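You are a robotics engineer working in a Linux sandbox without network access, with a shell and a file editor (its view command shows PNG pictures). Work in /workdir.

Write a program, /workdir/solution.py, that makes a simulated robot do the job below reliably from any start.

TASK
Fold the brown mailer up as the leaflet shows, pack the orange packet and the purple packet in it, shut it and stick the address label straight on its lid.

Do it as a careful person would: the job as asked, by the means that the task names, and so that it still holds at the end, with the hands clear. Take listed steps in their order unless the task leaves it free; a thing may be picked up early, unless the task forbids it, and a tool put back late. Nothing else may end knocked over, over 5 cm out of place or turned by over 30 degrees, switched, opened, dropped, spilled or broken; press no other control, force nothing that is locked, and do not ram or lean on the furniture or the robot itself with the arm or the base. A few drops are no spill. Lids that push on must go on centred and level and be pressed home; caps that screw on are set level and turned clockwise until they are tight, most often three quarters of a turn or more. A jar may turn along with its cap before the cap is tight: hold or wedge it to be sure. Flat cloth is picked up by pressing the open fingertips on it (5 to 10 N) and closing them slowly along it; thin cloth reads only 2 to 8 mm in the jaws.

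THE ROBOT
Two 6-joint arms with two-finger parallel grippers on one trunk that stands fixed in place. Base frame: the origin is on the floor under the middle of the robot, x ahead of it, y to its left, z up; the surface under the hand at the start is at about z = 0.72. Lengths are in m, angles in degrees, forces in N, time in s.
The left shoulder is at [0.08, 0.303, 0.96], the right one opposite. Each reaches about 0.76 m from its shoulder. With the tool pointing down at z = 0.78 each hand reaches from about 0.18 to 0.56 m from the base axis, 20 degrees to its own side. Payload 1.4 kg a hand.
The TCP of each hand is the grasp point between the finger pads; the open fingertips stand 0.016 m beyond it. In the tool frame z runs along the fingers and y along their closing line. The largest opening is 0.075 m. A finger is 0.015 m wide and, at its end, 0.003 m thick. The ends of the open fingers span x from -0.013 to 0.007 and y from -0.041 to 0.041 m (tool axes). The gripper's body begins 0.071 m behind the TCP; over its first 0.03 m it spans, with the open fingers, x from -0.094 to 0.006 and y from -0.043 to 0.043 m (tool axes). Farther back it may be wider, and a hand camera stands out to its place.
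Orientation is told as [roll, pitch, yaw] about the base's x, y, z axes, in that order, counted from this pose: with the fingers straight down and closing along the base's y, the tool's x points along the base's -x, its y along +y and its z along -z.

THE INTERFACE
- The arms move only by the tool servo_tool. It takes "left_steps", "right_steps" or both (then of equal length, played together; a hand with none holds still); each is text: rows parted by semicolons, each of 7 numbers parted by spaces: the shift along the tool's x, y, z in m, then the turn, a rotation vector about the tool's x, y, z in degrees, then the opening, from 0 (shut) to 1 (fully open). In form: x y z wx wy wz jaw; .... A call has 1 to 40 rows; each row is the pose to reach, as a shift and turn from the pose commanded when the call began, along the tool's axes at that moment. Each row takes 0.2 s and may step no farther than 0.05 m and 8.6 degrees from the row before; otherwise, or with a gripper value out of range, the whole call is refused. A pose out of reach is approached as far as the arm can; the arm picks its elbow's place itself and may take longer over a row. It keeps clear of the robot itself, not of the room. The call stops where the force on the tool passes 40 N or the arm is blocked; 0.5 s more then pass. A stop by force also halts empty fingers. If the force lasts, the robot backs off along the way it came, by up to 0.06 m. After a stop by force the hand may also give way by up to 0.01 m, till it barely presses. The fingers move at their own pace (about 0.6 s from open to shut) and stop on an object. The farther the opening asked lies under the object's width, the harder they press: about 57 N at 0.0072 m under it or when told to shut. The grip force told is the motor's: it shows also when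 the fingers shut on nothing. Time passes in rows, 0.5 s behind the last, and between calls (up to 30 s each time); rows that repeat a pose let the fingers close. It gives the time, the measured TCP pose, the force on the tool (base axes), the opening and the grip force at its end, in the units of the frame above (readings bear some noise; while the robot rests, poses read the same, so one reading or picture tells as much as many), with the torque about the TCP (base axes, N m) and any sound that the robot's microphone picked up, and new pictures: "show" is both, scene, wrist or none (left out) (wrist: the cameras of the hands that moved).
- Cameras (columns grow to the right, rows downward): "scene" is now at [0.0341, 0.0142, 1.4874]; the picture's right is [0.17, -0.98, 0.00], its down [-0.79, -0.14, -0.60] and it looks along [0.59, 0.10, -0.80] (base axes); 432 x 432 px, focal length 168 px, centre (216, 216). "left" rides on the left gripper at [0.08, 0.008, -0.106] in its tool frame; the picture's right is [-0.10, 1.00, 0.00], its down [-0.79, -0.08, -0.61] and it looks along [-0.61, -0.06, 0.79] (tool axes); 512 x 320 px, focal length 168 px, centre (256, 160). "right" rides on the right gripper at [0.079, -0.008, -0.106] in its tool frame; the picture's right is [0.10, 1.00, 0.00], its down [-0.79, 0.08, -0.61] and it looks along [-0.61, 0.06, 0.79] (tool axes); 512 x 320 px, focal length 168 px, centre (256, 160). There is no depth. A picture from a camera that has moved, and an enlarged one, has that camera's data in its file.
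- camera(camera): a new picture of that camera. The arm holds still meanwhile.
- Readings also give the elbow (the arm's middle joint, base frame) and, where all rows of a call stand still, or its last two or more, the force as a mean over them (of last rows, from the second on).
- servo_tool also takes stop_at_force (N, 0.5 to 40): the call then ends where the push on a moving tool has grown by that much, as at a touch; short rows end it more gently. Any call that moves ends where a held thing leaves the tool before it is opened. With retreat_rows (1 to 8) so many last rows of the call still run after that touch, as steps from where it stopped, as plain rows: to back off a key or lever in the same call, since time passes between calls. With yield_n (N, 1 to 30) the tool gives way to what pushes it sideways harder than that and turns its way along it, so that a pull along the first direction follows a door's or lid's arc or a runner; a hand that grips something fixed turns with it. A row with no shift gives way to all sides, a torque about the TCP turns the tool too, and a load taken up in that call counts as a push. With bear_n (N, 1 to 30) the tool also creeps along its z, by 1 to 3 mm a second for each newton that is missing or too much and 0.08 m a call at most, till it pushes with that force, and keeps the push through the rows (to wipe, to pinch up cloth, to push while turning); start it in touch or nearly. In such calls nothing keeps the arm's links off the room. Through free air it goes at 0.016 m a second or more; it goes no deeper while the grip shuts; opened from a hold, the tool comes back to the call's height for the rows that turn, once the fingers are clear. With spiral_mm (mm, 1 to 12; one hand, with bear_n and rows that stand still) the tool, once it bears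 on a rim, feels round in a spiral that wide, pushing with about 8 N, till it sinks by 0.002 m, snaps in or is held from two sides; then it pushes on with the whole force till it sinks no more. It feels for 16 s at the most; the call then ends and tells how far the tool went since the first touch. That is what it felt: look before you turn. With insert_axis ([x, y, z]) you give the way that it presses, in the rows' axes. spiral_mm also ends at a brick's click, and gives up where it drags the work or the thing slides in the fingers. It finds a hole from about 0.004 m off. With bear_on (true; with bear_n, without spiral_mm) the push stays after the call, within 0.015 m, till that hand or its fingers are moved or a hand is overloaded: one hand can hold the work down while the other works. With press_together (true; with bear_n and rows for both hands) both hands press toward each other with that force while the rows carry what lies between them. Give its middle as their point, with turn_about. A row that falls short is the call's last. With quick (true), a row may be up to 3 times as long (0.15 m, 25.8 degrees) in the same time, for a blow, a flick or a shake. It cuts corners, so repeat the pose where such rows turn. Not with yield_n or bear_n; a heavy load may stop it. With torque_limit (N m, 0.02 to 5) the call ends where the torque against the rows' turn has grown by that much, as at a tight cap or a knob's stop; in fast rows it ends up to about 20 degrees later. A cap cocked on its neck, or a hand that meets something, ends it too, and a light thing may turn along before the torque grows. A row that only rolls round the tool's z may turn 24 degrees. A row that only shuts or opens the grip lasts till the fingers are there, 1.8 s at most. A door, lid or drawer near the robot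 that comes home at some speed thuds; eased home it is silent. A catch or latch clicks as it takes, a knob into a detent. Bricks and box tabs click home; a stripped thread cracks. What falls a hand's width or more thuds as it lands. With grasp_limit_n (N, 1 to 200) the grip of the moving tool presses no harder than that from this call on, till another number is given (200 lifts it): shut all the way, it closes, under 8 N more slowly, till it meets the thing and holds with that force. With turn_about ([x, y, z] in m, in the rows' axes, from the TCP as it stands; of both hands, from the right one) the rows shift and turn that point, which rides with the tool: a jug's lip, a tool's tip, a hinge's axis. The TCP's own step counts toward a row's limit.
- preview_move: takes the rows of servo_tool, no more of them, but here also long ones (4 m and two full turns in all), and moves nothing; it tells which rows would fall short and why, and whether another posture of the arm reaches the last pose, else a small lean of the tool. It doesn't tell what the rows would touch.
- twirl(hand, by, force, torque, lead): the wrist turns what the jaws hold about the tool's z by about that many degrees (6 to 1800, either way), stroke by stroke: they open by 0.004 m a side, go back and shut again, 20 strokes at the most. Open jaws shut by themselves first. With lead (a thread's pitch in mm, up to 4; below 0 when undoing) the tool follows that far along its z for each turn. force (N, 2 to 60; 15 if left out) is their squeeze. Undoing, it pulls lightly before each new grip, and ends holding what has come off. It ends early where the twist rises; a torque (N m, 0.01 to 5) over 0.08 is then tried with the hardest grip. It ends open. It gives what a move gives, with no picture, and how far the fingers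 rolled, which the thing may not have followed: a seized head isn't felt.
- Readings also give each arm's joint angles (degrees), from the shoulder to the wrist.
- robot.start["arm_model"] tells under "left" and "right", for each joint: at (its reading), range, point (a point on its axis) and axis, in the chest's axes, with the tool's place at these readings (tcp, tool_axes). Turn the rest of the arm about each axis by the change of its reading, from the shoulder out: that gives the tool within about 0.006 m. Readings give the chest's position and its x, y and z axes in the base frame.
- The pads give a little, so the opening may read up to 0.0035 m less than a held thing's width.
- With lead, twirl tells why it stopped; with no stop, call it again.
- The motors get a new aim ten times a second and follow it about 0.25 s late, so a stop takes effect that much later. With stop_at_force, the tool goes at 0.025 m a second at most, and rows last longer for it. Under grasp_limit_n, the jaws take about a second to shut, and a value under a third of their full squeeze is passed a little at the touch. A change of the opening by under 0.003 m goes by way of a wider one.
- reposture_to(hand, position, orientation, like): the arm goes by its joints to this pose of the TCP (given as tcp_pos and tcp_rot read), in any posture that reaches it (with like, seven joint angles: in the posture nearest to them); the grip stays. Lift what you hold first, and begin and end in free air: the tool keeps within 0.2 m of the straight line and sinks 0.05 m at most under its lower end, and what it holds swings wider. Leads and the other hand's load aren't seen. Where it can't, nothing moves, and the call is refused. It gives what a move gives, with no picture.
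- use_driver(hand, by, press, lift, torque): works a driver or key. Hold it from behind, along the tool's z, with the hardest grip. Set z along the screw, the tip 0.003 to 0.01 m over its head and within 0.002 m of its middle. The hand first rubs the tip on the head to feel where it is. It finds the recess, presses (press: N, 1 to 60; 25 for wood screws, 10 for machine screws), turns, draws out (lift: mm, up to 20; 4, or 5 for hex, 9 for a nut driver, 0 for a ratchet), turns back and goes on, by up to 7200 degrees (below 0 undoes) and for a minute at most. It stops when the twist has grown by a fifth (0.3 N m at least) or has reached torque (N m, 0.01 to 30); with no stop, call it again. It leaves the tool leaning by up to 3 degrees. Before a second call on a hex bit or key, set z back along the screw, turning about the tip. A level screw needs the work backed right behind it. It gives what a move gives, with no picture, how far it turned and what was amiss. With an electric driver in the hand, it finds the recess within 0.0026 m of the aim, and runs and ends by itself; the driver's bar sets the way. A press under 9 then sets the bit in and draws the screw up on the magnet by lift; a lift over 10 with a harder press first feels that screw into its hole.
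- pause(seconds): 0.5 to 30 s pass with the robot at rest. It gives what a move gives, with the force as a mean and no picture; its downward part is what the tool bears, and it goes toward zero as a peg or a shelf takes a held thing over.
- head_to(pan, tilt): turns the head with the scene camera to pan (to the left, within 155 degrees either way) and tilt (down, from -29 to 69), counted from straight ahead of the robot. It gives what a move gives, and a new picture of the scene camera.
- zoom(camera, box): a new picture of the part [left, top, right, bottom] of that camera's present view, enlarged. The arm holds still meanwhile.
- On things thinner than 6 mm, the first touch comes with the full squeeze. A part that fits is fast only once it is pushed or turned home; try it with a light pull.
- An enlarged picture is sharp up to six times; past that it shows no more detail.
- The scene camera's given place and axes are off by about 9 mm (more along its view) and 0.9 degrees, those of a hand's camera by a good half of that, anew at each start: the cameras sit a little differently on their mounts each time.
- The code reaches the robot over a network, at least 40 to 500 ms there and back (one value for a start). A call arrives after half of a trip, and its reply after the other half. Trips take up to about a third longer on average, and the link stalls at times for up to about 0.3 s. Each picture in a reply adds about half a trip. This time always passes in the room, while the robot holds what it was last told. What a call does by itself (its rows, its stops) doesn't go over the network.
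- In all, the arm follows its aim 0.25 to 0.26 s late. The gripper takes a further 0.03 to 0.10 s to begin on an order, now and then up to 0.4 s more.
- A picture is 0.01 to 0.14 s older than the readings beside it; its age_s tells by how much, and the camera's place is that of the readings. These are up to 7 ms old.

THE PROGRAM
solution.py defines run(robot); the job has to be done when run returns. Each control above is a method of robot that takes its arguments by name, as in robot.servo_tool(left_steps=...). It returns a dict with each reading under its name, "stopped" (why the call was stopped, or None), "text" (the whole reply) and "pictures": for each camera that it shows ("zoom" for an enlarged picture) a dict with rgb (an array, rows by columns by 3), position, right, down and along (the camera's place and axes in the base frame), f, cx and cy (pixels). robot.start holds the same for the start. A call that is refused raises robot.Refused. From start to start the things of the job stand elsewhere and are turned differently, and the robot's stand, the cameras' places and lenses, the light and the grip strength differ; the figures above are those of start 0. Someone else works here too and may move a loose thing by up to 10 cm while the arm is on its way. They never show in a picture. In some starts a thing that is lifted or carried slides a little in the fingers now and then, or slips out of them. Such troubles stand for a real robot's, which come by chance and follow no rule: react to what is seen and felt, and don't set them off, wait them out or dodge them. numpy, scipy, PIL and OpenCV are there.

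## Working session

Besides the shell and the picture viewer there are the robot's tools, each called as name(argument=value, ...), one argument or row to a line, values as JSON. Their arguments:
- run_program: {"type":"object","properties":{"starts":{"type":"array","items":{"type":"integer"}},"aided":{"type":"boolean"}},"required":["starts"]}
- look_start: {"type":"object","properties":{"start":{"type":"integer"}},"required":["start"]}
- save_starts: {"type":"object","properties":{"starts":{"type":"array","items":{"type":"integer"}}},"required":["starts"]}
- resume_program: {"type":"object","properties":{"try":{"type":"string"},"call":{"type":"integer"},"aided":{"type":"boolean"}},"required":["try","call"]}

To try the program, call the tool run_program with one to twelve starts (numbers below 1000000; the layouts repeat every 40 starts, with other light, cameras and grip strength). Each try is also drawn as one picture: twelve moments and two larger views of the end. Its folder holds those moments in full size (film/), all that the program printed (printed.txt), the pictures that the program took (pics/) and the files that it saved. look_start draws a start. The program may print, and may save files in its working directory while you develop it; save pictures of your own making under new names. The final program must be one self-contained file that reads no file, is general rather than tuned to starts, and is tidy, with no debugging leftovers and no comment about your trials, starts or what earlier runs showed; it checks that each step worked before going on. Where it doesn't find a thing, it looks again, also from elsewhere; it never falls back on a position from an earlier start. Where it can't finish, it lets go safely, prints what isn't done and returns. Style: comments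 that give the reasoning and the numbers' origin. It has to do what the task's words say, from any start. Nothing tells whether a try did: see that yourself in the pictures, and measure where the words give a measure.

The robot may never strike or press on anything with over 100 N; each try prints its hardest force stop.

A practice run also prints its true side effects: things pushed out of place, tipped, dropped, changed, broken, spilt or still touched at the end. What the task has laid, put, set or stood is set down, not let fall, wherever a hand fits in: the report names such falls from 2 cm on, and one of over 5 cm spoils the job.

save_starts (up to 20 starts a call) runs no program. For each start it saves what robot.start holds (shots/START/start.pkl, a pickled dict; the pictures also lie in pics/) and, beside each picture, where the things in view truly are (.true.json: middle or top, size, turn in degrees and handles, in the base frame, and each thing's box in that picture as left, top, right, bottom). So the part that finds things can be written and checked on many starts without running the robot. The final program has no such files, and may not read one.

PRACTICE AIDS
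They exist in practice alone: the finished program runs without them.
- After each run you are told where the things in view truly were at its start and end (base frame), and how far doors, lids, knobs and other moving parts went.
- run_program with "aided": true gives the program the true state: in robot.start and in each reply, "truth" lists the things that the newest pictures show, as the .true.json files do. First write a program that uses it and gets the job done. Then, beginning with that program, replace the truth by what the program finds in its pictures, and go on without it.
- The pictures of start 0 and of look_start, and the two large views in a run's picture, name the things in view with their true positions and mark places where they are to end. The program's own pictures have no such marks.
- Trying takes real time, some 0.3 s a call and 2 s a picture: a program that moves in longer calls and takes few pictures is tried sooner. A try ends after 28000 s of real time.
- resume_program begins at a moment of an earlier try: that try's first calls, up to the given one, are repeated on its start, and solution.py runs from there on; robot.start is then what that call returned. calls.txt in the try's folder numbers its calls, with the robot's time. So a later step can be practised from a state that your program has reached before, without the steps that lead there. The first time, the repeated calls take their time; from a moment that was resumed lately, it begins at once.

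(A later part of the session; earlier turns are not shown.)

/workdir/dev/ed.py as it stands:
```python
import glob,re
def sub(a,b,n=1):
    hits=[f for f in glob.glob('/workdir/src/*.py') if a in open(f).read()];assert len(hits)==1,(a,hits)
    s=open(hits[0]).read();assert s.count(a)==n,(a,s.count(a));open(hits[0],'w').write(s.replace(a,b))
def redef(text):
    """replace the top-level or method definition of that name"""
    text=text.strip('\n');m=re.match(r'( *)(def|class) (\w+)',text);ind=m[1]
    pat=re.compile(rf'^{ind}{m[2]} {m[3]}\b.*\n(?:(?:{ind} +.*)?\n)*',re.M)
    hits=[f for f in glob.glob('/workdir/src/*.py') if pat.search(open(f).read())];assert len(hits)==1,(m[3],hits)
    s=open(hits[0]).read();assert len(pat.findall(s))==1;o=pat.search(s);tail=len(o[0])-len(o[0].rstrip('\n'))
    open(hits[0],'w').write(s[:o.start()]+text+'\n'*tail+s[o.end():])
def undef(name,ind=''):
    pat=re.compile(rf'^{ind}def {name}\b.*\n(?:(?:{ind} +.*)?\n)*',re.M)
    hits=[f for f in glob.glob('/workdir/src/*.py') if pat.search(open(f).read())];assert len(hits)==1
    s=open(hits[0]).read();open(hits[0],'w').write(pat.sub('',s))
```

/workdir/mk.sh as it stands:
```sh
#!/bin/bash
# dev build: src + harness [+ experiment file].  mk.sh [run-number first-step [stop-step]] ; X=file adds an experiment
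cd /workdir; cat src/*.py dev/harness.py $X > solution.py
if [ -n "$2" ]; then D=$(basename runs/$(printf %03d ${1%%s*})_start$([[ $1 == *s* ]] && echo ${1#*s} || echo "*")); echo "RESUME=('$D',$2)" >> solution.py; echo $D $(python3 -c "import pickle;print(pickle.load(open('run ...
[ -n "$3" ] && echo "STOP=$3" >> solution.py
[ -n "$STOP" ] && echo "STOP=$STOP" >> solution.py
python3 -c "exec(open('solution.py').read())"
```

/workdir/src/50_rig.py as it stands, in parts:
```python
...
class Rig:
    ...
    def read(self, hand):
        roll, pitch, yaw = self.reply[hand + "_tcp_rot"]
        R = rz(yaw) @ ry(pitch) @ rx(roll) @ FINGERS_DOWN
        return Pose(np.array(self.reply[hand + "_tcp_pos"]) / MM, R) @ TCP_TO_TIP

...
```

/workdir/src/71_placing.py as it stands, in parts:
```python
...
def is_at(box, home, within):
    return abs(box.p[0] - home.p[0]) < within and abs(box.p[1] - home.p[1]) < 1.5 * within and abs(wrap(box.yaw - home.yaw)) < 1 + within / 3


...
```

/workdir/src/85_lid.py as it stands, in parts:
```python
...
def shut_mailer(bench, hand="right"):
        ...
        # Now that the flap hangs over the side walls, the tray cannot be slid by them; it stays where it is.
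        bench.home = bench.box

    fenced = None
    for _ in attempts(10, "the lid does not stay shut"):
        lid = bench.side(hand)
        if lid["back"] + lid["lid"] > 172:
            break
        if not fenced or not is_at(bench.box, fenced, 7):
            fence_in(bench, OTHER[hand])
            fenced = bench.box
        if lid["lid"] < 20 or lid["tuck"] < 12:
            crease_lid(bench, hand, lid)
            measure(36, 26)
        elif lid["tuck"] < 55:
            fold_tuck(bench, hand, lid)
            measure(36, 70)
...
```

```bash
cd /workdir && cat dev/x_sab.py && cat dev/harness.py | head -120 && python3 - <<'E'
exec(open('dev/ed.py').read())
sub("if not fenced or not is_at(bench.box, fenced, 7):","if not fenced or np.linalg.norm(bench.box.p - fenced.p) > 25:")
E
./mk.sh
```

```text
_shut=shut_lid
def shut_lid(bench,hand,lid):
    if G.get('sab'): return _shut(bench,hand,lid)
    G['sab']=1;log('SABOTAGE')
    def on(a,f=0,c=0):
        P=folded('lid',lid|{'lid':a});return Pose(P@(-5,209,0)+(c-2)*Z,rx(np.interp(a,(30,88),(-22,12)))@stance(180,30,0)),22,-f*Z
    bench.go({hand:[on(lid['lid'],0,50),on(lid['lid'],0,12)]})
    bench.go({hand:[on(a,2) for a in np.linspace(lid['lid'],85,7)]+[on(88,10)]},8)
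    bench.rig.wait(8)
    bench.go({hand:[on(a,0,5) for a in (80,70,60,50)]+[on(50,0,50)]},10)


# development only: logging, state saving and restoring
import pickle,time,os,traceback,sys
np.set_printoptions(precision=1,suppress=True,linewidth=200)
RESUME=None;STOP=99;TRACE=()
def log(*a):
    with open('log.txt','a') as f: print(*[round(float(x),2) if isinstance(x,(float,np.floating)) else x for x in a],file=f)
AB={'front':'F','back':'B','lid':'Lid','tuck':'Tk'};LONG={'front':'front wall','back':'back wall','lid':'lid','tuck':'tuck flap'}
for _s in HANDS:
    for _k,_n,_a in(('front ear','front ear','fe'),('back ear','back ear','be'),('outer','outer wall','o'),('top','wall top','t'),('inner','inner wall','i'),('wing','lid wing','w')): LONG[f'{_s} {_k}']=f'{_s} {_n}';AB[f'{_s} {_k}']=_s[0].upper()+_a
def caller(skip=()):
    f=sys._getframe(2)
    while f and (f.f_code.co_name in ('go','move','play','send','follow','settle','f','<listcomp>','<dictcomp>','measure')+tuple(skip) or f.f_code.co_name[0]=='_'): f=f.f_back
    return f'{f.f_code.co_name}:{f.f_lineno-f.f_code.co_firstlineno}'
class Spy:
    def __init__(s,robot,n=0): s.r=robot;s.start=robot.start;s.Refused=robot.Refused;s.n=n;s.T={};s.eat(robot.start)
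    def eat(s,r):
        s.now={t['name']:t for t in r.get('truth') or []};s.T.update(s.now);s.t=r.get('time_s',s.__dict__.get('t',0))
    def __getattr__(s,k):
        def f(**kw):
            r=getattr(s.r,k)(**kw);s.n+=1;s.eat(r)
            if k=='servo_tool':
                for l in r['text'].split('\n'):
                    if not l.startswith(('left_','right_','time_s','chest','head pan')) and 'joints allow' not in l and 'stops so far' not in l:
                        key=caller().split(':')[0],l[:14];G[key]=G.get(key,0)+1
                        if 'stopped in' in l: open('stops.txt','a').write(l+'\n')
                        if G[key]<3 or 'heard' in l: log('   !',s.n,caller(),l.replace(', approached as far as the arm can','').split('; the comm')[0].split('(the read')[0][:130])
            return r
        return f
def truth_pose(rig,name='brown mailer'):
    m=rig.robot.now.get(name);return m and on_table(m['centre'][0]*1000,m['centre'][1]*1000,m['yaw'])
def true_angles(rig): return {n:rig.robot.now['brown mailer '+l]['now'] for n,l in LONG.items() if 'brown mailer '+l in rig.robot.now}
def keep(rig,p,tag,state=None,extra=None):
    n=rig.robot.n;im=p.rgb.astype('u1').copy()
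    if state is not None:
        S=Shape(state);pts=S.rim();v=~S.hides(pts,p.pose.p)
        for q in p.project(pts[v]): cv2.circle(im,tuple(np.rint(q*16).astype(int)),10,(255,0,0),-1,shift=4)
    cv2.putText(im,f'{n} {tag}',(4,16),0,.55,(255,255,0),2);cv2.imwrite(f's{n:04d}.jpg',im[...,::-1])
    b=G['bench'].box or Pose()
    pickle.dump((tag,'scene',p.rgb.astype('u1'),p.pose.p,p.pose.R,p.f,p.centre,rig.robot.now,b.p,b.R,extra),open(f's{n:04d}.pkl','wb'))
G={};LASTA={};I_=lambda v:str(np.rint(v).astype(int))
def err(rig,pose,name='brown mailer',period=360):
    t=truth_pose(rig,name)
    if not t: return ''
    d=rig.__dict__.get('d0') or Pose();e=(d@t).inverse()@pose;m=rig.robot.now[name]
    return f" d[{e.p[0]:.0f} {e.p[1]:.0f} {wrap(e.yaw,period):.0f}]"+(f" tilt{m['tilt']}" if m['tilt'] else '')
_solve=Fit.solve
def _solve2(s,likely,before):
    st=_solve(s,likely,before);G['fit']=s,st,likely,before;return st
Fit.solve=_solve2
_look=Bench.look
def _look2(b,*a,**k):
    was=b.box;r=_look(b,*a,**k);rig=b.rig;fit,st,likely,before=G['fit'];c=caller();m=fit.misfit(st);mv=was.inverse()@b.box
    keep(rig,fit.picture,c,st,dict(state=st,likely=likely,before=before,expected=fit.expected,spread=fit.spread,card=fit.card.astype('f2')))
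    T=true_angles(rig);s=''
    for n,v in b.angles.items():
        t=T.get(n);l=LASTA.get(n,(0,0));t_=l[1] if t is None else t
        if abs(v-l[0])>4 or abs(t_-l[1])>4: s+=f' {AB[n]}={v:.0f}'+('' if t is None else '.' if abs(t-v)<2.5 else f'/{t:.0f}');LASTA[n]=v,t_
    log(f"#{rig.robot.n} {c}"+(f" mv[{mv.p[0]:.0f} {mv.p[1]:.0f} {mv.yaw:.0f}]" if np.hypot(*mv.p[:2])>2.5 or abs(mv.yaw)>1.5 else '')+err(rig,b.box).replace('-0 ','0 ').replace('-0]','0]').replace(' d[0 0 0]','')+(f' MIS={m:.3f}' if m>.004 else '')+s)
    return r
Bench.look=_look2
_find=find
def _find2(rig,what,*a,**k):
    n=rig.robot.n;p=_find(rig,what,*a,**k);o=G.get(what);G[what]=p
    if o is None or np.linalg.norm(o.p-p.p)>3 or rig.robot.n-n>2: log(f"#{rig.robot.n} find {what} {I_(p.p[:2])} {p.yaw:.0f} c{G['contrast']:.2f} n{rig.robot.n-n}"+err(rig,p,what.replace('label','address label'),180))
    return p
find=_find2
_match=match_outline
def _match2(picture,likeness,outline,*a):
    p,c=_match(picture,likeness,outline,*a);G['contrast']=c;rig=G['bench'].rig;w=caller()
    keep(rig,picture,f'{w} {c:.2f}')
    if not w.startswith(('find:','search_b')): log(f"#{rig.robot.n} match {w} {I_(p.p[:2])} {p.yaw:.0f} c{c:.2f}"+(err(rig,p,'address label') if 'label' in w else ''))
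    return p,c
match_outline=_match2
_move=Rig.move
def _move2(rig,*a,**k):
    r=_move(rig,*a,**k);c=caller(('hold_down','let_go','feel_table'));b=G['bench'];s=f"#{rig.robot.n} t{rig.robot.t:.0f} {c}"
    if b.box is not None:
        s+=err(rig,b.box);T=true_angles(rig);L=G.setdefault('L',{})
        for n,v in T.items():
            if abs(v-L.get(n,0))>1.5: s+=f' {AB[n]}={v:.0f}';L[n]=v
        for h in HANDS:
            if k.get(h) is None and h in b.ways_out: s+=f" H{np.linalg.norm(rig.reply[h+'_wrist_force']):.0f}"
            if k.get(h) is not None:
                f=np.array((-SIDE[h],1,1));R=b.box.R.T
                s+=f" |{h[0]} {I_(b.tip(h).p)} e{I_(f*(R@(rig.tip(h).p-rig.aim(h).p)))} F{I_(f*(R@rig.reply[h+'_wrist_force']))}"+(f" w{rig.width(h):.1f}" if rig.width(h)>.1 else '')
    with open('trace.txt','a') as f: print(s,file=f)
    return r
Rig.move=_move2
_send=Rig.send
def _send2(s,rows,o):
    for h,p in rows.items():
        r=[joint_room(h,x[0]) for x in p]
        if min(r)<1.01: log('   ! limit',s.robot.n+1,caller(),h,sum(x<1.01 for x in r),'of',len(r))
    return _send(s,rows,o)
Rig.send=_send2
def _enc(o):
    if isinstance(o,(Pose,Arm,Picture,Table,Rig,Bench)): return ('@',type(o).__name__,{k:_enc(v) for k,v in o.__dict__.items() if k not in('robot','smooth','redness')})
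    if isinstance(o,dict): return {k:_enc(v) for k,v in o.items()}
    if isinstance(o,(list,tuple)): return type(o)(map(_enc,o))
    return o
def _dec(o):
    if isinstance(o,tuple) and len(o)==3 and isinstance(o[0],str) and o[0]=='@':
        x=object.__new__(globals()[o[1]]);x.__dict__=_dec(o[2]);return x
    if isinstance(o,dict): return {k:_dec(v) for k,v in o.items()}
    if isinstance(o,(list,tuple)): return type(o)(map(_dec,o))
    return o
def snap(b,tag,cam='scene',point=(0,20,30),r=170):
    keep(b.rig,b.rig.close_up(b.box@point,r) if cam=='scene' else b.rig.hand_picture(cam),tag)
def before_steps(b): pass
def run(robot):
    first=0
    if RESUME:
        first=RESUME[1];n,b,la=pickle.load(open(f'/workdir/runs/{RESUME[0]}/state_{first}.pkl','rb'));b=_dec(b);b.rig.robot=Spy(robot,n);LASTA.update(la)
    else: b=Bench(Rig(Spy(robot)))
    G['bench']=b;rig=b.rig
    try:
        before_steps(b)
        for i,(name,step,*args) in list(enumerate(STEPS+[('END',None)]))[first:]:
```

run_program(
  starts=[139,109,110,111,112,114,115,116,117,118,119,124],
  aided=true,
)

```text
start 139: the program ran to its end; ended at 1379 s after 643 calls; force stops 1, the hardest at 40 N; side effects: none; picture: runs/141_start139/film.png
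truly, at the start (base frame, m): brown mailer middle [0.528, 0.09, 0.721], turned 123.0 degrees; orange packet middle [0.692, 0.199, 0.728], turned 155.0 degrees; brown mailer inside top [0.525, 0.087, 0.723], turned 123.0 degrees; purple packet middle [0.624, 0.329, 0.728], turned 163.0 degrees; address label middle [0.464, -0.233, 0.795], turned -91.0 degrees; brown mailer tuck flap middle [0.333, -0.038, 0.721], turned to -0.0 degrees (shut 90.0, open 0.0); brown mailer lid middle [0.395, 0.003, 0.721], turned to -0.0 degrees (shut 90.0, open 0.0); brown mailer left lid wing middle [0.445, -0.074, 0.721], turned to 0.0 degrees (shut 90.0, open 0.0); brown mailer right lid wing middle [0.344, 0.08, 0.721], turned to 0.0 degrees (shut 90.0, open 0.0); brown mailer back wall middle [0.461, 0.046, 0.721], turned to -0.0 degrees (shut 90.0, open 0.0); brown mailer left back ear middle [0.518, -0.039, 0.721], turned to 0.0 degrees (shut 90.0, open 0.0); brown mailer right back ear middle [0.406, 0.133, 0.721], turned to 0.0 degrees (shut 90.0, open 0.0); label feeder middle [0.512, -0.234, 0.757], turned -91.0 degrees; brown mailer right inner wall middle [0.434, 0.234, 0.721], turned to 0.0 degrees (shut 90.0, open 0.0); brown mailer right wall top middle [0.451, 0.208, 0.721], turned to 0.0 degrees (shut 90.0, open 0.0); brown mailer right outer wall middle [0.467, 0.183, 0.721], turned to -0.0 degrees (shut 90.0, open 0.0)
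truly, at the end (base frame, m): brown mailer middle [0.415, -0.02, 0.721], turned -69.0 degrees; purple packet middle [0.395, 0.187, 0.728], turned 88.0 degrees; address label middle [0.426, -0.038, 0.776], turned -70.0 degrees; die spring middle [0.41, -0.584, 0.73], turned -90.0 degrees; die spring middle [0.41, -0.636, 0.73], turned -90.0 degrees; side guide middle [0.5, -0.56, 0.728], turned -90.0 degrees; die spring middle [0.41, -0.688, 0.73], turned -90.0 degrees; side guide middle [0.5, -0.61, 0.728], turned -90.0 degrees; axle cap middle [0.495, 0.634, 0.742], turned 81.0 degrees; label feeder middle [0.512, -0.234, 0.757], turned -91.0 degrees; die spring middle [0.41, -0.74, 0.73], turned -90.0 degrees; pressure bar middle [0.505, -0.67, 0.726], turned -90.0 degrees; bobbin cradle middle [0.515, 0.68, 0.73], turned -90.0 degrees; feed block middle [0.605, -0.575, 0.738], turned -90.0 degrees; brown mailer right front ear middle [0.415, -0.106, 0.748], turned to 89.4 degrees (shut 90.0, open 0.0); pressure bar middle [0.505, -0.73, 0.726], turned -90.0 degrees
truly, parts that move: brown mailer tuck flap turns from 90 (shut) to 0 (open) degrees: -0 at the start, -1.1 to 124.5 on the way, 84.7 at the end; brown mailer lid turns from 90 (shut) to 0 (open) degrees: -0 at the start, -4.5 to 94.6 on the way, 94.4 at the end; brown mailer left lid wing turns from 90 (shut) to 0 (open) degrees: 0 at the start, 0 to 164.7 on the way, 97.5 at the end; brown mailer right lid wing turns from 90 (shut) to 0 (open) degrees: 0 at the start, -0.1 to 160.3 on the way, 93.9 at the end; brown mailer back wall turns from 90 (shut) to 0 (open) degrees: -0 at the start, -0.2 to 146.8 on the way, 88.2 at the end; brown mailer left back ear turns from 90 (shut) to 0 (open) degrees: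 0 at the start, -24.6 to 149.2 on the way, 89.4 at the end; brown mailer right back ear turns from 90 (shut) to 0 (open) degrees: 0 at the start, -24.6 to 152.9 on the way, 89.4 at the end; brown mailer right inner wall turns from 90 (shut) to 0 (open) degrees: 0 at the start, -3.9 to 99.1 on the way, 90.5 at the end

start 109: the program ran to its end; ended at 1518 s after 625 calls; force stops 2, the hardest at 48 N; side effects: none; picture: runs/141_start109/film.png
truly, at the start (base frame, m): brown mailer middle [0.331, -0.037, 0.721], turned -89.0 degrees; orange packet middle [0.526, 0.288, 0.728], turned -117.0 degrees; brown mailer inside top [0.335, -0.037, 0.723], turned -89.0 degrees; purple packet middle [0.527, 0.165, 0.728], turned 88.0 degrees; address label middle [0.391, -0.297, 0.795], turned -75.0 degrees; brown mailer right outer wall middle [0.334, -0.148, 0.721], turned to -0.0 degrees (shut 90.0, open 0.0); brown mailer right wall top middle [0.335, -0.179, 0.721], turned to 0.0 degrees (shut 90.0, open 0.0); brown mailer right front ear middle [0.255, -0.141, 0.721], turned to -0.0 degrees (shut 90.0, open 0.0); brown mailer right inner wall middle [0.335, -0.209, 0.721], turned to 0.0 degrees (shut 90.0, open 0.0); brown mailer right back ear middle [0.412, -0.138, 0.721], turned to 0.0 degrees (shut 90.0, open 0.0); brown mailer front wall middle [0.251, -0.039, 0.721], turned to 0.0 degrees (shut 90.0, open 0.0); brown mailer left front ear middle [0.25, 0.064, 0.721], turned to -0.0 degrees (shut 90.0, open 0.0); label feeder middle [0.438, -0.284, 0.757], turned -75.0 degrees; brown mailer left wall top middle [0.327, 0.105, 0.721], turned to 0.0 degrees (shut 90.0, open 0.0); brown mailer left outer wall middle [0.328, 0.074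, 0.721], turned to -0.0 degrees (shut 90.0, open 0.0); brown mailer left inner wall middle [0.327, 0.135, 0.721], turned to 0.0 degrees (shut 90.0, open 0.0)
truly, at the end (base frame, m): brown mailer middle [0.4, 0.001, 0.721], turned -62.0 degrees; purple packet middle [0.403, -0.004, 0.747], turned 118.0 degrees; address label middle [0.413, -0.015, 0.776], turned -62.0 degrees; die spring middle [0.26, -0.584, 0.73], turned -90.0 degrees; side guide middle [0.35, -0.56, 0.728], turned -90.0 degrees; pin cap middle [0.28, 0.635, 0.738], turned -47.0 degrees; side guide middle [0.35, -0.61, 0.728], turned -90.0 degrees; die spring middle [0.26, -0.636, 0.73], turned -90.0 degrees; axle cap middle [0.345, 0.634, 0.742], turned 81.0 degrees; label feeder middle [0.438, -0.284, 0.757], turned -75.0 degrees; feed block middle [0.455, -0.575, 0.738], turned -90.0 degrees; die spring middle [0.26, -0.688, 0.73], turned -90.0 degrees; wooden hub middle [0.29, 0.715, 0.746], turned -118.0 degrees; pressure bar middle [0.355, -0.67, 0.726], turned -90.0 degrees; bobbin cradle middle [0.365, 0.68, 0.73], turned -90.0 degrees; paper bobbin middle [0.42, 0.71, 0.777], turned -118.0 degrees
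truly, parts that move: brown mailer right outer wall turns from 90 (shut) to 0 (open) degrees: -0 at the start, -0.6 to 90.5 on the way, 89.5 at the end; brown mailer right wall top turns from 90 (shut) to 0 (open) degrees: 0 at the start, -0.6 to 97.5 on the way, 83.9 at the end; brown mailer right front ear turns from 90 (shut) to 0 (open) degrees: -0 at the start, -28.2 to 152.7 on the way, 89.4 at the end; brown mailer right inner wall turns from 90 (shut) to 0 (open) degrees: 0 at the start, -4.3 to 100.1 on the way, 95.3 at the end; brown mailer right back ear turns from 90 (shut) to 0 (open) degrees: 0 at the start, -16.5 to 150.4 on the way, 89.4 at the end; brown mailer front wall turns from 90 (shut) to 0 (open) degrees: 0 at the start, 0 to 147 on the way, 86.4 at the end; brown mailer left front ear turns from 90 (shut) to 0 (open) degrees: -0 at the start, -28.2 to 152.8 on the way, 89.4 at the end; brown mailer left wall top turns from 90 (shut) to 0 (open) degrees: 0 at the start, -0.4 to 97.2 on the way, 87.1 at the end

start 110: the program ran to its end; ended at 1023 s after 448 calls; force stops 2, the hardest at 40 N; side effects: ord mailer is still touched; picture: runs/141_start110/film.png
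truly, at the start (base frame, m): brown mailer middle [0.374, 0.039, 0.721], turned -118.0 degrees; orange packet middle [0.335, 0.299, 0.728], turned -177.0 degrees; brown mailer inside top [0.378, 0.037, 0.723], turned -118.0 degrees; purple packet middle [0.612, 0.179, 0.728], turned -99.0 degrees; address label middle [0.57, -0.25, 0.795], turned -84.0 degrees; brown mailer right inner wall middle [0.293, -0.113, 0.721], turned to 0.0 degrees (shut 90.0, open 0.0); brown mailer right wall top middle [0.307, -0.086, 0.721], turned to 0.0 degrees (shut 90.0, open 0.0); brown mailer right outer wall middle [0.322, -0.059, 0.721], turned to -0.0 degrees (shut 90.0, open 0.0); brown mailer right back ear middle [0.395, -0.089, 0.721], turned to 0.0 degrees (shut 90.0, open 0.0); brown mailer right front ear middle [0.256, -0.015, 0.721], turned to -0.0 degrees (shut 90.0, open 0.0); brown mailer right lid wing middle [0.471, -0.117, 0.721], turned to 0.0 degrees (shut 90.0, open 0.0); brown mailer back wall middle [0.445, 0.001, 0.721], turned to -0.0 degrees (shut 90.0, open 0.0); brown mailer front wall middle [0.304, 0.077, 0.721], turned to 0.0 degrees (shut 90.0, open 0.0); pin cap middle [0.33, 0.535, 0.738], turned -47.0 degrees; brown mailer lid middle [0.514, -0.036, 0.721], turned to -0.0 degrees (shut 90.0, open 0.0); wooden hub middle [0.34, 0.615, 0.746], turned -118.0 degrees
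truly, at the end (base frame, m): brown mailer middle [0.387, 0.038, 0.721], turned -90.0 degrees; orange packet middle [0.325, 0.312, 0.728], turned -176.0 degrees; brown mailer inside top [0.391, 0.038, 0.723], turned -90.0 degrees; purple packet middle [0.65, 0.266, 0.728], turned -96.0 degrees; address label middle [0.57, -0.25, 0.795], turned -84.0 degrees; brown mailer back wall middle [0.444, 0.038, 0.749], turned to 80.9 degrees (shut 90.0, open 0.0); brown mailer right back ear middle [0.422, -0.045, 0.751], turned to 83.2 degrees (shut 90.0, open 0.0); brown mailer right front ear middle [0.356, -0.042, 0.749], turned to 90.4 degrees (shut 90.0, open 0.0); brown mailer front wall middle [0.332, 0.037, 0.749], turned to 85.9 degrees (shut 90.0, open 0.0); brown mailer right outer wall middle [0.388, -0.073, 0.722], turned to 0.3 degrees (shut 90.0, open 0.0); brown mailer lid middle [0.439, 0.038, 0.826], turned to 19.3 degrees (shut 90.0, open 0.0); brown mailer right wall top middle [0.388, -0.104, 0.722], turned to -0.2 degrees (shut 90.0, open 0.0); brown mailer right lid wing middle [0.439, -0.054, 0.827], turned to 0.2 degrees (shut 90.0, open 0.0); brown mailer left back ear middle [0.42, 0.12, 0.751], turned to 85.2 degrees (shut 90.0, open 0.0); brown mailer left front ear middle [0.355, 0.117, 0.749], turned to 89.4 degrees (shut 90.0, open 0.0); brown mailer left wall top middle [0.386, 0.155, 0.768], turned to 37.7 degrees (shut 90.0, open 0.0)
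truly, parts that move: brown mailer right inner wall turns from 90 (shut) to 0 (open) degrees: 0 at the start, 0 to 0.6 on the way, 0.2 at the end; brown mailer right wall top turns from 90 (shut) to 0 (open) degrees: 0 at the start, -0.6 to 0 on the way, -0.2 at the end; brown mailer right outer wall turns from 90 (shut) to 0 (open) degrees: -0 at the start, -0.1 to 3.6 on the way, 0.3 at the end; brown mailer right back ear turns from 90 (shut) to 0 (open) degrees: 0 at the start, -10 to 148 on the way, 83.2 at the end; brown mailer right front ear turns from 90 (shut) to 0 (open) degrees: -0 at the start, -31.7 to 153.4 on the way, 90.4 at the end; brown mailer right lid wing turns from 90 (shut) to 0 (open) degrees: 0 at the start, 0 to 0.4 on the way, 0.2 at the end; brown mailer back wall turns from 90 (shut) to 0 (open) degrees: -0 at the start, -0 to 141 on the way, 80.9 at the end; brown mailer front wall turns from 90 (shut) to 0 (open) degrees: 0 at the start, 0 to 147.7 on the way, 85.9 at the end

start 111: the program ran to its end; ended at 1229 s after 564 calls; force stops 0; side effects: none; picture: runs/141_start111/film.png
truly, at the start (base frame, m): brown mailer middle [0.432, -0.136, 0.721], turned -20.0 degrees; orange packet middle [0.371, 0.169, 0.728], turned 65.0 degrees; brown mailer inside top [0.434, -0.132, 0.723], turned -20.0 degrees; purple packet middle [0.45, 0.282, 0.728], turned 154.0 degrees; address label middle [0.468, -0.475, 0.795], turned -66.0 degrees; brown mailer left lid wing middle [0.401, 0.045, 0.721], turned to 0.0 degrees (shut 90.0, open 0.0); brown mailer left back ear middle [0.363, -0.026, 0.721], turned to 0.0 degrees (shut 90.0, open 0.0); brown mailer left front ear middle [0.309, -0.174, 0.721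], turned to -0.0 degrees (shut 90.0, open 0.0); brown mailer left outer wall middle [0.328, -0.097, 0.721], turned to -0.0 degrees (shut 90.0, open 0.0); brown mailer left wall top middle [0.299, -0.087, 0.721], turned to 0.0 degrees (shut 90.0, open 0.0); brown mailer left inner wall middle [0.271, -0.076, 0.721], turned to 0.0 degrees (shut 90.0, open 0.0); brown mailer lid middle [0.487, 0.013, 0.721], turned to -0.0 degrees (shut 90.0, open 0.0); brown mailer tuck flap middle [0.513, 0.083, 0.721], turned to -0.0 degrees (shut 90.0, open 0.0); brown mailer front wall middle [0.405, -0.21, 0.721], turned to 0.0 degrees (shut 90.0, open 0.0); brown mailer back wall middle [0.46, -0.06, 0.721], turned to -0.0 degrees (shut 90.0, open 0.0); brown mailer right front ear middle [0.502, -0.245, 0.721], turned to -0.0 degrees (shut 90.0, open 0.0)
truly, at the end (base frame, m): brown mailer middle [0.405, -0.024, 0.721], turned -71.0 degrees; orange packet middle [0.408, -0.028, 0.731], turned -71.0 degrees; purple packet middle [0.404, -0.031, 0.747], turned 110.0 degrees; address label middle [0.412, -0.042, 0.776], turned -71.0 degrees; wooden hub middle [0.34, 0.565, 0.746], turned -118.0 degrees; axle cap middle [0.395, 0.484, 0.742], turned 81.0 degrees; bobbin cradle middle [0.415, 0.53, 0.73], turned -90.0 degrees; paper bobbin middle [0.47, 0.56, 0.777], turned -118.0 degrees; label feeder middle [0.512, -0.455, 0.757], turned -66.0 degrees; die spring middle [0.31, -0.734, 0.73], turned -90.0 degrees; side guide middle [0.4, -0.71, 0.728], turned -90.0 degrees; die spring middle [0.31, -0.786, 0.73], turned -90.0 degrees; side guide middle [0.4, -0.76, 0.728], turned -90.0 degrees; feed block middle [0.505, -0.725, 0.738], turned -90.0 degrees; brown mailer right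 front ear middle [0.402, -0.11, 0.749], turned to 89.4 degrees (shut 90.0, open 0.0); brown mailer right wall top middle [0.431, -0.1, 0.777], turned to 84.2 degrees (shut 90.0, open 0.0)
truly, parts that move: brown mailer left lid wing turns from 90 (shut) to 0 (open) degrees: 0 at the start, 0 to 158.2 on the way, 91.7 at the end; brown mailer left back ear turns from 90 (shut) to 0 (open) degrees: 0 at the start, -30 to 150.8 on the way, 89.4 at the end; brown mailer left front ear turns from 90 (shut) to 0 (open) degrees: -0 at the start, -28.1 to 168.4 on the way, 89.4 at the end; brown mailer left outer wall turns from 90 (shut) to 0 (open) degrees: -0 at the start, -0 to 92 on the way, 89.5 at the end; brown mailer left wall top turns from 90 (shut) to 0 (open) degrees: 0 at the start, -0.3 to 99 on the way, 84.4 at the end; brown mailer left inner wall turns from 90 (shut) to 0 (open) degrees: 0 at the start, -3.9 to 96.7 on the way, 94.8 at the end; brown mailer lid turns from 90 (shut) to 0 (open) degrees: -0 at the start, -4.7 to 94.5 on the way, 94.4 at the end; brown mailer tuck flap turns from 90 (shut) to 0 (open) degrees: -0 at the start, -1.5 to 125.8 on the way, 84.6 at the end

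start 112: the program ran to its end; ended at 1325 s after 584 calls; force stops 1, the hardest at 40 N; side effects: none; picture: runs/141_start112/film.png
truly, at the start (base frame, m): brown mailer middle [0.435, -0.135, 0.721], turned -41.0 degrees; orange packet middle [0.465, 0.209, 0.728], turned -73.0 degrees; brown mailer inside top [0.438, -0.132, 0.723], turned -41.0 degrees; purple packet middle [0.335, 0.337, 0.728], turned -135.0 degrees; address label middle [0.379, -0.369, 0.795], turned -84.0 degrees; brown mailer front wall middle [0.383, -0.195, 0.721], turned to 0.0 degrees (shut 90.0, open 0.0); brown mailer left front ear middle [0.306, -0.126, 0.721], turned to -0.0 degrees (shut 90.0, open 0.0); brown mailer right front ear middle [0.461, -0.262, 0.721], turned to -0.0 degrees (shut 90.0, open 0.0); brown mailer left outer wall middle [0.352, -0.061, 0.721], turned to -0.0 degrees (shut 90.0, open 0.0); label feeder middle [0.427, -0.364, 0.757], turned -84.0 degrees; brown mailer left wall top middle [0.329, -0.041, 0.721], turned to 0.0 degrees (shut 90.0, open 0.0); brown mailer right outer wall middle [0.519, -0.208, 0.721], turned to -0.0 degrees (shut 90.0, open 0.0); brown mailer left inner wall middle [0.306, -0.021, 0.721], turned to 0.0 degrees (shut 90.0, open 0.0); brown mailer back wall middle [0.488, -0.074, 0.721], turned to -0.0 degrees (shut 90.0, open 0.0); brown mailer left back ear middle [0.41, -0.008, 0.721], turned to 0.0 degrees (shut 90.0, open 0.0); brown mailer right wall top middle [0.542, -0.228, 0.721], turned to 0.0 degrees (shut 90.0, open 0.0)
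truly, at the end (base frame, m): brown mailer middle [0.408, -0.022, 0.721], turned -67.0 degrees; purple packet middle [0.409, -0.027, 0.747], turned 113.0 degrees; address label middle [0.422, -0.039, 0.776], turned -68.0 degrees; pin cap middle [0.33, 0.535, 0.738], turned -47.0 degrees; axle cap middle [0.395, 0.534, 0.742], turned 81.0 degrees; label feeder middle [0.426, -0.364, 0.757], turned -84.0 degrees; wooden hub middle [0.34, 0.615, 0.746], turned -118.0 degrees; bobbin cradle middle [0.415, 0.58, 0.73], turned -90.0 degrees; die spring middle [0.31, -0.684, 0.73], turned -90.0 degrees; paper bobbin middle [0.47, 0.61, 0.777], turned -118.0 degrees; side guide middle [0.4, -0.66, 0.728], turned -90.0 degrees; die spring middle [0.31, -0.736, 0.73], turned -90.0 degrees; side guide middle [0.4, -0.71, 0.728], turned -90.0 degrees; feed block middle [0.505, -0.675, 0.738], turned -90.0 degrees; die spring middle [0.31, -0.788, 0.73], turned -90.0 degrees; pressure bar middle [0.405, -0.77, 0.726], turned -90.0 degrees
truly, parts that move: brown mailer front wall turns from 90 (shut) to 0 (open) degrees: 0 at the start, 0 to 147.1 on the way, 85.2 at the end; brown mailer left front ear turns from 90 (shut) to 0 (open) degrees: -0 at the start, -28.6 to 156.6 on the way, 89.4 at the end; brown mailer right front ear turns from 90 (shut) to 0 (open) degrees: -0 at the start, -28.6 to 150 on the way, 89.4 at the end; brown mailer left outer wall turns from 90 (shut) to 0 (open) degrees: -0 at the start, -0.1 to 90.8 on the way, 89.5 at the end; brown mailer left wall top turns from 90 (shut) to 0 (open) degrees: 0 at the start, -0.4 to 99.1 on the way, 82.8 at the end; brown mailer right outer wall turns from 90 (shut) to 0 (open) degrees: -0 at the start, -1.3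 to 90.5 on the way, 89.5 at the end; brown mailer left inner wall turns from 90 (shut) to 0 (open) degrees: 0 at the start, -1 to 100.3 on the way, 96.4 at the end; brown mailer back wall turns from 90 (shut) to 0 (open) degrees: -0 at the start, -0.1 to 148.8 on the way, 86 at the end

start 114: the program ran to its end; ended at 1153 s after 558 calls; force stops 1, the hardest at 47 N; side effects: none; picture: runs/141_start114/film.png
truly, at the start (base frame, m): brown mailer middle [0.456, 0.007, 0.721], turned 66.0 degrees; orange packet middle [0.388, 0.357, 0.728], turned -136.0 degrees; brown mailer inside top [0.452, 0.008, 0.723], turned 66.0 degrees; purple packet middle [0.57, 0.307, 0.728], turned -14.0 degrees; address label middle [0.462, -0.234, 0.795], turned -81.0 degrees; brown mailer left back ear middle [0.342, -0.055, 0.721], turned to 0.0 degrees (shut 90.0, open 0.0); brown mailer right lid wing middle [0.349, 0.156, 0.721], turned to 0.0 degrees (shut 90.0, open 0.0); brown mailer left lid wing middle [0.273, -0.012, 0.721], turned to 0.0 degrees (shut 90.0, open 0.0); brown mailer left outer wall middle [0.411, -0.095, 0.721], turned to -0.0 degrees (shut 90.0, open 0.0); brown mailer left wall top middle [0.398, -0.123, 0.721], turned to 0.0 degrees (shut 90.0, open 0.0); brown mailer right back ear middle [0.427, 0.133, 0.721], turned to 0.0 degrees (shut 90.0, open 0.0); brown mailer left inner wall middle [0.386, -0.15, 0.721], turned to 0.0 degrees (shut 90.0, open 0.0); brown mailer back wall middle [0.383, 0.04, 0.721], turned to -0.0 degrees (shut 90.0, open 0.0); brown mailer lid middle [0.312, 0.072, 0.721], turned to -0.0 degrees (shut 90.0, open 0.0); brown mailer right inner wall middle [0.527, 0.164, 0.721], turned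 to 0.0 degrees (shut 90.0, open 0.0); brown mailer right wall top middle [0.514, 0.136, 0.721], turned to 0.0 degrees (shut 90.0, open 0.0)
truly, at the end (base frame, m): brown mailer middle [0.393, -0.005, 0.721], turned -62.0 degrees; purple packet middle [0.394, -0.012, 0.747], turned -61.0 degrees; address label middle [0.406, -0.021, 0.776], turned -62.0 degrees; die spring middle [0.26, -0.584, 0.73], turned -90.0 degrees; side guide middle [0.35, -0.56, 0.728], turned -90.0 degrees; pin cap middle [0.28, 0.635, 0.738], turned -47.0 degrees; die spring middle [0.26, -0.636, 0.73], turned -90.0 degrees; axle cap middle [0.345, 0.634, 0.742], turned 81.0 degrees; side guide middle [0.35, -0.61, 0.728], turned -90.0 degrees; feed block middle [0.455, -0.575, 0.738], turned -90.0 degrees; die spring middle [0.26, -0.688, 0.73], turned -90.0 degrees; wooden hub middle [0.29, 0.715, 0.746], turned -118.0 degrees; pressure bar middle [0.355, -0.67, 0.726], turned -90.0 degrees; bobbin cradle middle [0.365, 0.68, 0.73], turned -90.0 degrees; paper bobbin middle [0.42, 0.71, 0.777], turned -118.0 degrees; die spring middle [0.26, -0.74, 0.73], turned -90.0 degrees
truly, parts that move: brown mailer left back ear turns from 90 (shut) to 0 (open) degrees: 0 at the start, -23.2 to 146.3 on the way, 89.4 at the end; brown mailer right lid wing turns from 90 (shut) to 0 (open) degrees: 0 at the start, -0.1 to 159.2 on the way, 91.3 at the end; brown mailer left lid wing turns from 90 (shut) to 0 (open) degrees: 0 at the start, -0.1 to 165.5 on the way, 97 at the end; brown mailer left outer wall turns from 90 (shut) to 0 (open) degrees: -0 at the start, -0 to 91 on the way, 89.5 at the end; brown mailer left wall top turns from 90 (shut) to 0 (open) degrees: 0 at the start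, -0.3 to 98.1 on the way, 86.3 at the end; brown mailer right back ear turns from 90 (shut) to 0 (open) degrees: 0 at the start, -23.2 to 152.3 on the way, 89.4 at the end; brown mailer left inner wall turns from 90 (shut) to 0 (open) degrees: 0 at the start, -3.9 to 103.6 on the way, 92.9 at the end; brown mailer back wall turns from 90 (shut) to 0 (open) degrees: -0 at the start, -0.2 to 146.3 on the way, 87.7 at the end

start 115: the program ran to its end; ended at 1196 s after 504 calls; force stops 2, the hardest at 40 N; side effects: none; picture: runs/141_start115/film.png
truly, at the start (base frame, m): brown mailer middle [0.282, -0.069, 0.721], turned -97.0 degrees; orange packet middle [0.357, 0.332, 0.728], turned -141.0 degrees; brown mailer inside top [0.286, -0.069, 0.723], turned -97.0 degrees; purple packet middle [0.57, 0.173, 0.728], turned 79.0 degrees; address label middle [0.402, -0.418, 0.795], turned -79.0 degrees; brown mailer right outer wall middle [0.269, -0.179, 0.721], turned to -0.0 degrees (shut 90.0, open 0.0); brown mailer right wall top middle [0.265, -0.209, 0.721], turned to 0.0 degrees (shut 90.0, open 0.0); brown mailer right back ear middle [0.348, -0.18, 0.721], turned to 0.0 degrees (shut 90.0, open 0.0); brown mailer right inner wall middle [0.262, -0.239, 0.721], turned to 0.0 degrees (shut 90.0, open 0.0); brown mailer left inner wall middle [0.303, 0.102, 0.721], turned to 0.0 degrees (shut 90.0, open 0.0); brown mailer right front ear middle [0.192, -0.161, 0.721], turned to -0.0 degrees (shut 90.0, open 0.0); brown mailer left wall top middle [0.299, 0.072, 0.721], turned to 0.0 degrees (shut 90.0, open 0.0); brown mailer back wall middle [0.362, -0.078, 0.721], turned to -0.0 degrees (shut 90.0, open 0.0); brown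 mailer left outer wall middle [0.296, 0.042, 0.721], turned to -0.0 degrees (shut 90.0, open 0.0); brown mailer front wall middle [0.203, -0.059, 0.721], turned to -0.0 degrees (shut 90.0, open 0.0); brown mailer right lid wing middle [0.429, -0.179, 0.721], turned to 0.0 degrees (shut 90.0, open 0.0)
truly, at the end (base frame, m): brown mailer middle [0.404, -0.031, 0.721], turned -64.0 degrees; purple packet middle [0.405, -0.035, 0.747], turned -63.0 degrees; address label middle [0.414, -0.047, 0.776], turned -64.0 degrees; pin cap middle [0.28, 0.535, 0.738], turned -47.0 degrees; axle cap middle [0.345, 0.534, 0.742], turned 81.0 degrees; wooden hub middle [0.29, 0.615, 0.746], turned -118.0 degrees; bobbin cradle middle [0.365, 0.58, 0.73], turned -90.0 degrees; paper bobbin middle [0.42, 0.61, 0.777], turned -118.0 degrees; label feeder middle [0.449, -0.408, 0.757], turned -79.0 degrees; die spring middle [0.26, -0.684, 0.73], turned -90.0 degrees; side guide middle [0.35, -0.66, 0.728], turned -90.0 degrees; side guide middle [0.35, -0.71, 0.728], turned -90.0 degrees; die spring middle [0.26, -0.736, 0.73], turned -90.0 degrees; feed block middle [0.455, -0.675, 0.738], turned -90.0 degrees; die spring middle [0.26, -0.788, 0.73], turned -90.0 degrees; pressure bar middle [0.355, -0.77, 0.726], turned -90.0 degrees
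truly, parts that move: brown mailer right outer wall turns from 90 (shut) to 0 (open) degrees: -0 at the start, -0.7 to 90.5 on the way, 89.5 at the end; brown mailer right wall top turns from 90 (shut) to 0 (open) degrees: 0 at the start, -0.7 to 98 on the way, 79.8 at the end; brown mailer right back ear turns from 90 (shut) to 0 (open) degrees: 0 at the start, -20.7 to 149.8 on the way, 89.4 at the end; brown mailer right inner wall turns from 90 (shut) to 0 (open) degrees: 0 at the start, -3 to 109.8 on the way, 99.3 at the end; brown mailer left inner wall turns from 90 (shut) to 0 (open) degrees: 0 at the start, -4 to 100.2 on the way, 98 at the end; brown mailer right front ear turns from 90 (shut) to 0 (open) degrees: -0 at the start, -28.2 to 155.3 on the way, 89.4 at the end; brown mailer left wall top turns from 90 (shut) to 0 (open) degrees: 0 at the start, -0.3 to 97.5 on the way, 81.1 at the end; brown mailer back wall turns from 90 (shut) to 0 (open) degrees: -0 at the start, -0.1 to 145.4 on the way, 87.9 at the end

start 116: the program ran to its end; ended at 521 s after 252 calls; force stops 6, the hardest at 56 N; side effects: ord mailer front is still touched; picture: runs/141_start116/film.png
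truly, at the start (base frame, m): brown mailer middle [0.39, 0.114, 0.721], turned -97.0 degrees; orange packet middle [0.367, 0.425, 0.728], turned 56.0 degrees; brown mailer inside top [0.394, 0.113, 0.723], turned -97.0 degrees; purple packet middle [0.506, 0.352, 0.728], turned -88.0 degrees; address label middle [0.57, -0.181, 0.795], turned -98.0 degrees; brown mailer right front ear middle [0.3, 0.021, 0.721], turned to -0.0 degrees (shut 90.0, open 0.0); brown mailer left inner wall middle [0.411, 0.284, 0.721], turned to 0.0 degrees (shut 90.0, open 0.0); brown mailer left wall top middle [0.407, 0.254, 0.721], turned to 0.0 degrees (shut 90.0, open 0.0); brown mailer right wall top middle [0.373, -0.027, 0.721], turned to 0.0 degrees (shut 90.0, open 0.0); brown mailer right inner wall middle [0.37, -0.057, 0.721], turned to 0.0 degrees (shut 90.0, open 0.0); brown mailer right outer wall middle [0.377, 0.003, 0.721], turned to -0.0 degrees (shut 90.0, open 0.0); brown mailer left outer wall middle [0.403, 0.224, 0.721], turned to -0.0 degrees (shut 90.0, open 0.0); brown mailer left front ear middle [0.324, 0.225, 0.721], turned to -0.0 degrees (shut 90.0, open 0.0); brown mailer front wall middle [0.311, 0.123, 0.721], turned to 0.0 degrees (shut 90.0, open 0.0); brown mailer left back ear middle [0.48, 0.206, 0.721], turned to 0.0 degrees (shut 90.0, open 0.0); brown mailer right back ear middle [0.456, 0.002, 0.721], turned to 0.0 degrees (shut 90.0, open 0.0)
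truly, at the end (base frame, m): brown mailer middle [0.431, 0.08, 0.721], turned -147.0 degrees; orange packet middle [0.367, 0.425, 0.728], turned 56.0 degrees; brown mailer inside top [0.433, 0.077, 0.723], turned -147.0 degrees; purple packet middle [0.513, 0.41, 0.728], turned -84.0 degrees; address label middle [0.569, -0.18, 0.795], turned -95.0 degrees; brown mailer right outer wall middle [0.337, 0.021, 0.722], turned to 0.0 degrees (shut 90.0, open 0.0); brown mailer right wall top middle [0.311, 0.004, 0.722], turned to -0.2 degrees (shut 90.0, open 0.0); brown mailer back wall middle [0.462, 0.032, 0.749], turned to 80.1 degrees (shut 90.0, open 0.0); brown mailer front wall middle [0.4, 0.128, 0.748], turned to 80.4 degrees (shut 90.0, open 0.0); brown mailer right back ear middle [0.372, -0.009, 0.75], turned to 38.1 degrees (shut 90.0, open 0.0); brown mailer right front ear middle [0.311, 0.079, 0.746], turned to -18.4 degrees (shut 90.0, open 0.0); brown mailer right inner wall middle [0.286, -0.012, 0.722], turned to 0.2 degrees (shut 90.0, open 0.0); brown mailer right lid wing middle [0.388, -0.021, 0.828], turned to 23.7 degrees (shut 90.0, open 0.0); brown mailer lid middle [0.468, 0.021, 0.826], turned to 0.9 degrees (shut 90.0, open 0.0); brown mailer left outer wall middle [0.524, 0.14, 0.722], turned to 0.1 degrees (shut 90.0, open 0.0); brown mailer left back ear middle [0.549, 0.087, 0.747], turned to -3.1 degrees (shut 90.0, open 0.0)
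truly, parts that move: brown mailer right front ear turns from 90 (shut) to 0 (open) degrees: -0 at the start, -37.7 to -0 on the way, -18.4 at the end; brown mailer left inner wall turns from 90 (shut) to 0 (open) degrees: 0 at the start, 0 to 0.5 on the way, 0.3 at the end; brown mailer left wall top turns from 90 (shut) to 0 (open) degrees: 0 at the start, -0.4 to 0 on the way, -0.2 at the end; brown mailer right wall top turns from 90 (shut) to 0 (open) degrees: 0 at the start, -0.5 to 0 on the way, -0.2 at the end; brown mailer right inner wall turns from 90 (shut) to 0 (open) degrees: 0 at the start, 0 to 0.8 on the way, 0.2 at the end; brown mailer right outer wall turns from 90 (shut) to 0 (open) degrees: -0 at the start, -0.5 to 3.4 on the way, 0 at the end; brown mailer left outer wall turns from 90 (shut) to 0 (open) degrees: -0 at the start, -0 to 1.2 on the way, 0.1 at the end; brown mailer left front ear turns from 90 (shut) to 0 (open) degrees: -0 at the start, -37.7 to -0 on the way, -18.4 at the end

start 117: the program ran to its end; ended at 1297 s after 477 calls; force stops 1, the hardest at 40 N; side effects: none; picture: runs/141_start117/film.png
truly, at the start (base frame, m): brown mailer middle [0.382, -0.053, 0.721], turned -100.0 degrees; orange packet middle [0.535, 0.165, 0.728], turned 84.0 degrees; brown mailer inside top [0.385, -0.054, 0.723], turned -100.0 degrees; purple packet middle [0.47, 0.357, 0.728], turned 17.0 degrees; address label middle [0.448, -0.366, 0.795], turned -100.0 degrees; brown mailer right front ear middle [0.287, -0.141, 0.721], turned to -0.0 degrees (shut 90.0, open 0.0); brown mailer right outer wall middle [0.363, -0.162, 0.721], turned to -0.0 degrees (shut 90.0, open 0.0); brown mailer right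 wall top middle [0.357, -0.193, 0.721], turned to 0.0 degrees (shut 90.0, open 0.0); brown mailer right inner wall middle [0.352, -0.223, 0.721], turned to 0.0 degrees (shut 90.0, open 0.0); brown mailer left front ear middle [0.322, 0.062, 0.721], turned to -0.0 degrees (shut 90.0, open 0.0); brown mailer front wall middle [0.303, -0.039, 0.721], turned to 0.0 degrees (shut 90.0, open 0.0); brown mailer left inner wall middle [0.411, 0.117, 0.721], turned to 0.0 degrees (shut 90.0, open 0.0); brown mailer left wall top middle [0.406, 0.087, 0.721], turned to 0.0 degrees (shut 90.0, open 0.0); brown mailer right back ear middle [0.441, -0.168, 0.721], turned to 0.0 degrees (shut 90.0, open 0.0); brown mailer left outer wall middle [0.4, 0.056, 0.721], turned to -0.0 degrees (shut 90.0, open 0.0); brown mailer back wall middle [0.461, -0.067, 0.721], turned to -0.0 degrees (shut 90.0, open 0.0)
truly, at the end (base frame, m): brown mailer middle [0.409, -0.016, 0.721], turned -64.0 degrees; purple packet middle [0.409, -0.019, 0.747], turned -65.0 degrees; address label middle [0.421, -0.033, 0.776], turned -64.0 degrees; pin cap middle [0.33, 0.535, 0.738], turned -47.0 degrees; axle cap middle [0.395, 0.534, 0.742], turned 81.0 degrees; wooden hub middle [0.34, 0.615, 0.746], turned -118.0 degrees; bobbin cradle middle [0.415, 0.58, 0.73], turned -90.0 degrees; label feeder middle [0.496, -0.374, 0.757], turned -100.0 degrees; die spring middle [0.31, -0.684, 0.73], turned -90.0 degrees; paper bobbin middle [0.47, 0.61, 0.777], turned -118.0 degrees; side guide middle [0.4, -0.66, 0.728], turned -90.0 degrees; die spring middle [0.31, -0.736, 0.73], turned -90.0 degrees; side guide middle [0.4, -0.71, 0.728], turned -90.0 degrees; feed block middle [0.505, -0.675, 0.738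], turned -90.0 degrees; die spring middle [0.31, -0.788, 0.73], turned -90.0 degrees; pressure bar middle [0.405, -0.77, 0.726], turned -90.0 degrees
truly, parts that move: brown mailer right front ear turns from 90 (shut) to 0 (open) degrees: -0 at the start, -27.8 to 154.5 on the way, 89.4 at the end; brown mailer right outer wall turns from 90 (shut) to 0 (open) degrees: -0 at the start, -0.5 to 90.5 on the way, 89.5 at the end; brown mailer right wall top turns from 90 (shut) to 0 (open) degrees: 0 at the start, -0.6 to 98.4 on the way, 81 at the end; brown mailer right inner wall turns from 90 (shut) to 0 (open) degrees: 0 at the start, -2.5 to 100.5 on the way, 98.1 at the end; brown mailer left front ear turns from 90 (shut) to 0 (open) degrees: -0 at the start, -27.8 to 157.8 on the way, 89.4 at the end; brown mailer front wall turns from 90 (shut) to 0 (open) degrees: 0 at the start, 0 to 146.2 on the way, 86.4 at the end; brown mailer left inner wall turns from 90 (shut) to 0 (open) degrees: 0 at the start, -3.6 to 99.7 on the way, 96.9 at the end; brown mailer left wall top turns from 90 (shut) to 0 (open) degrees: 0 at the start, -0.4 to 98.3 on the way, 82.2 at the end

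start 118: the program ran to its end; ended at 1291 s after 530 calls; force stops 1, the hardest at 40 N; side effects: none; picture: runs/141_start118/film.png
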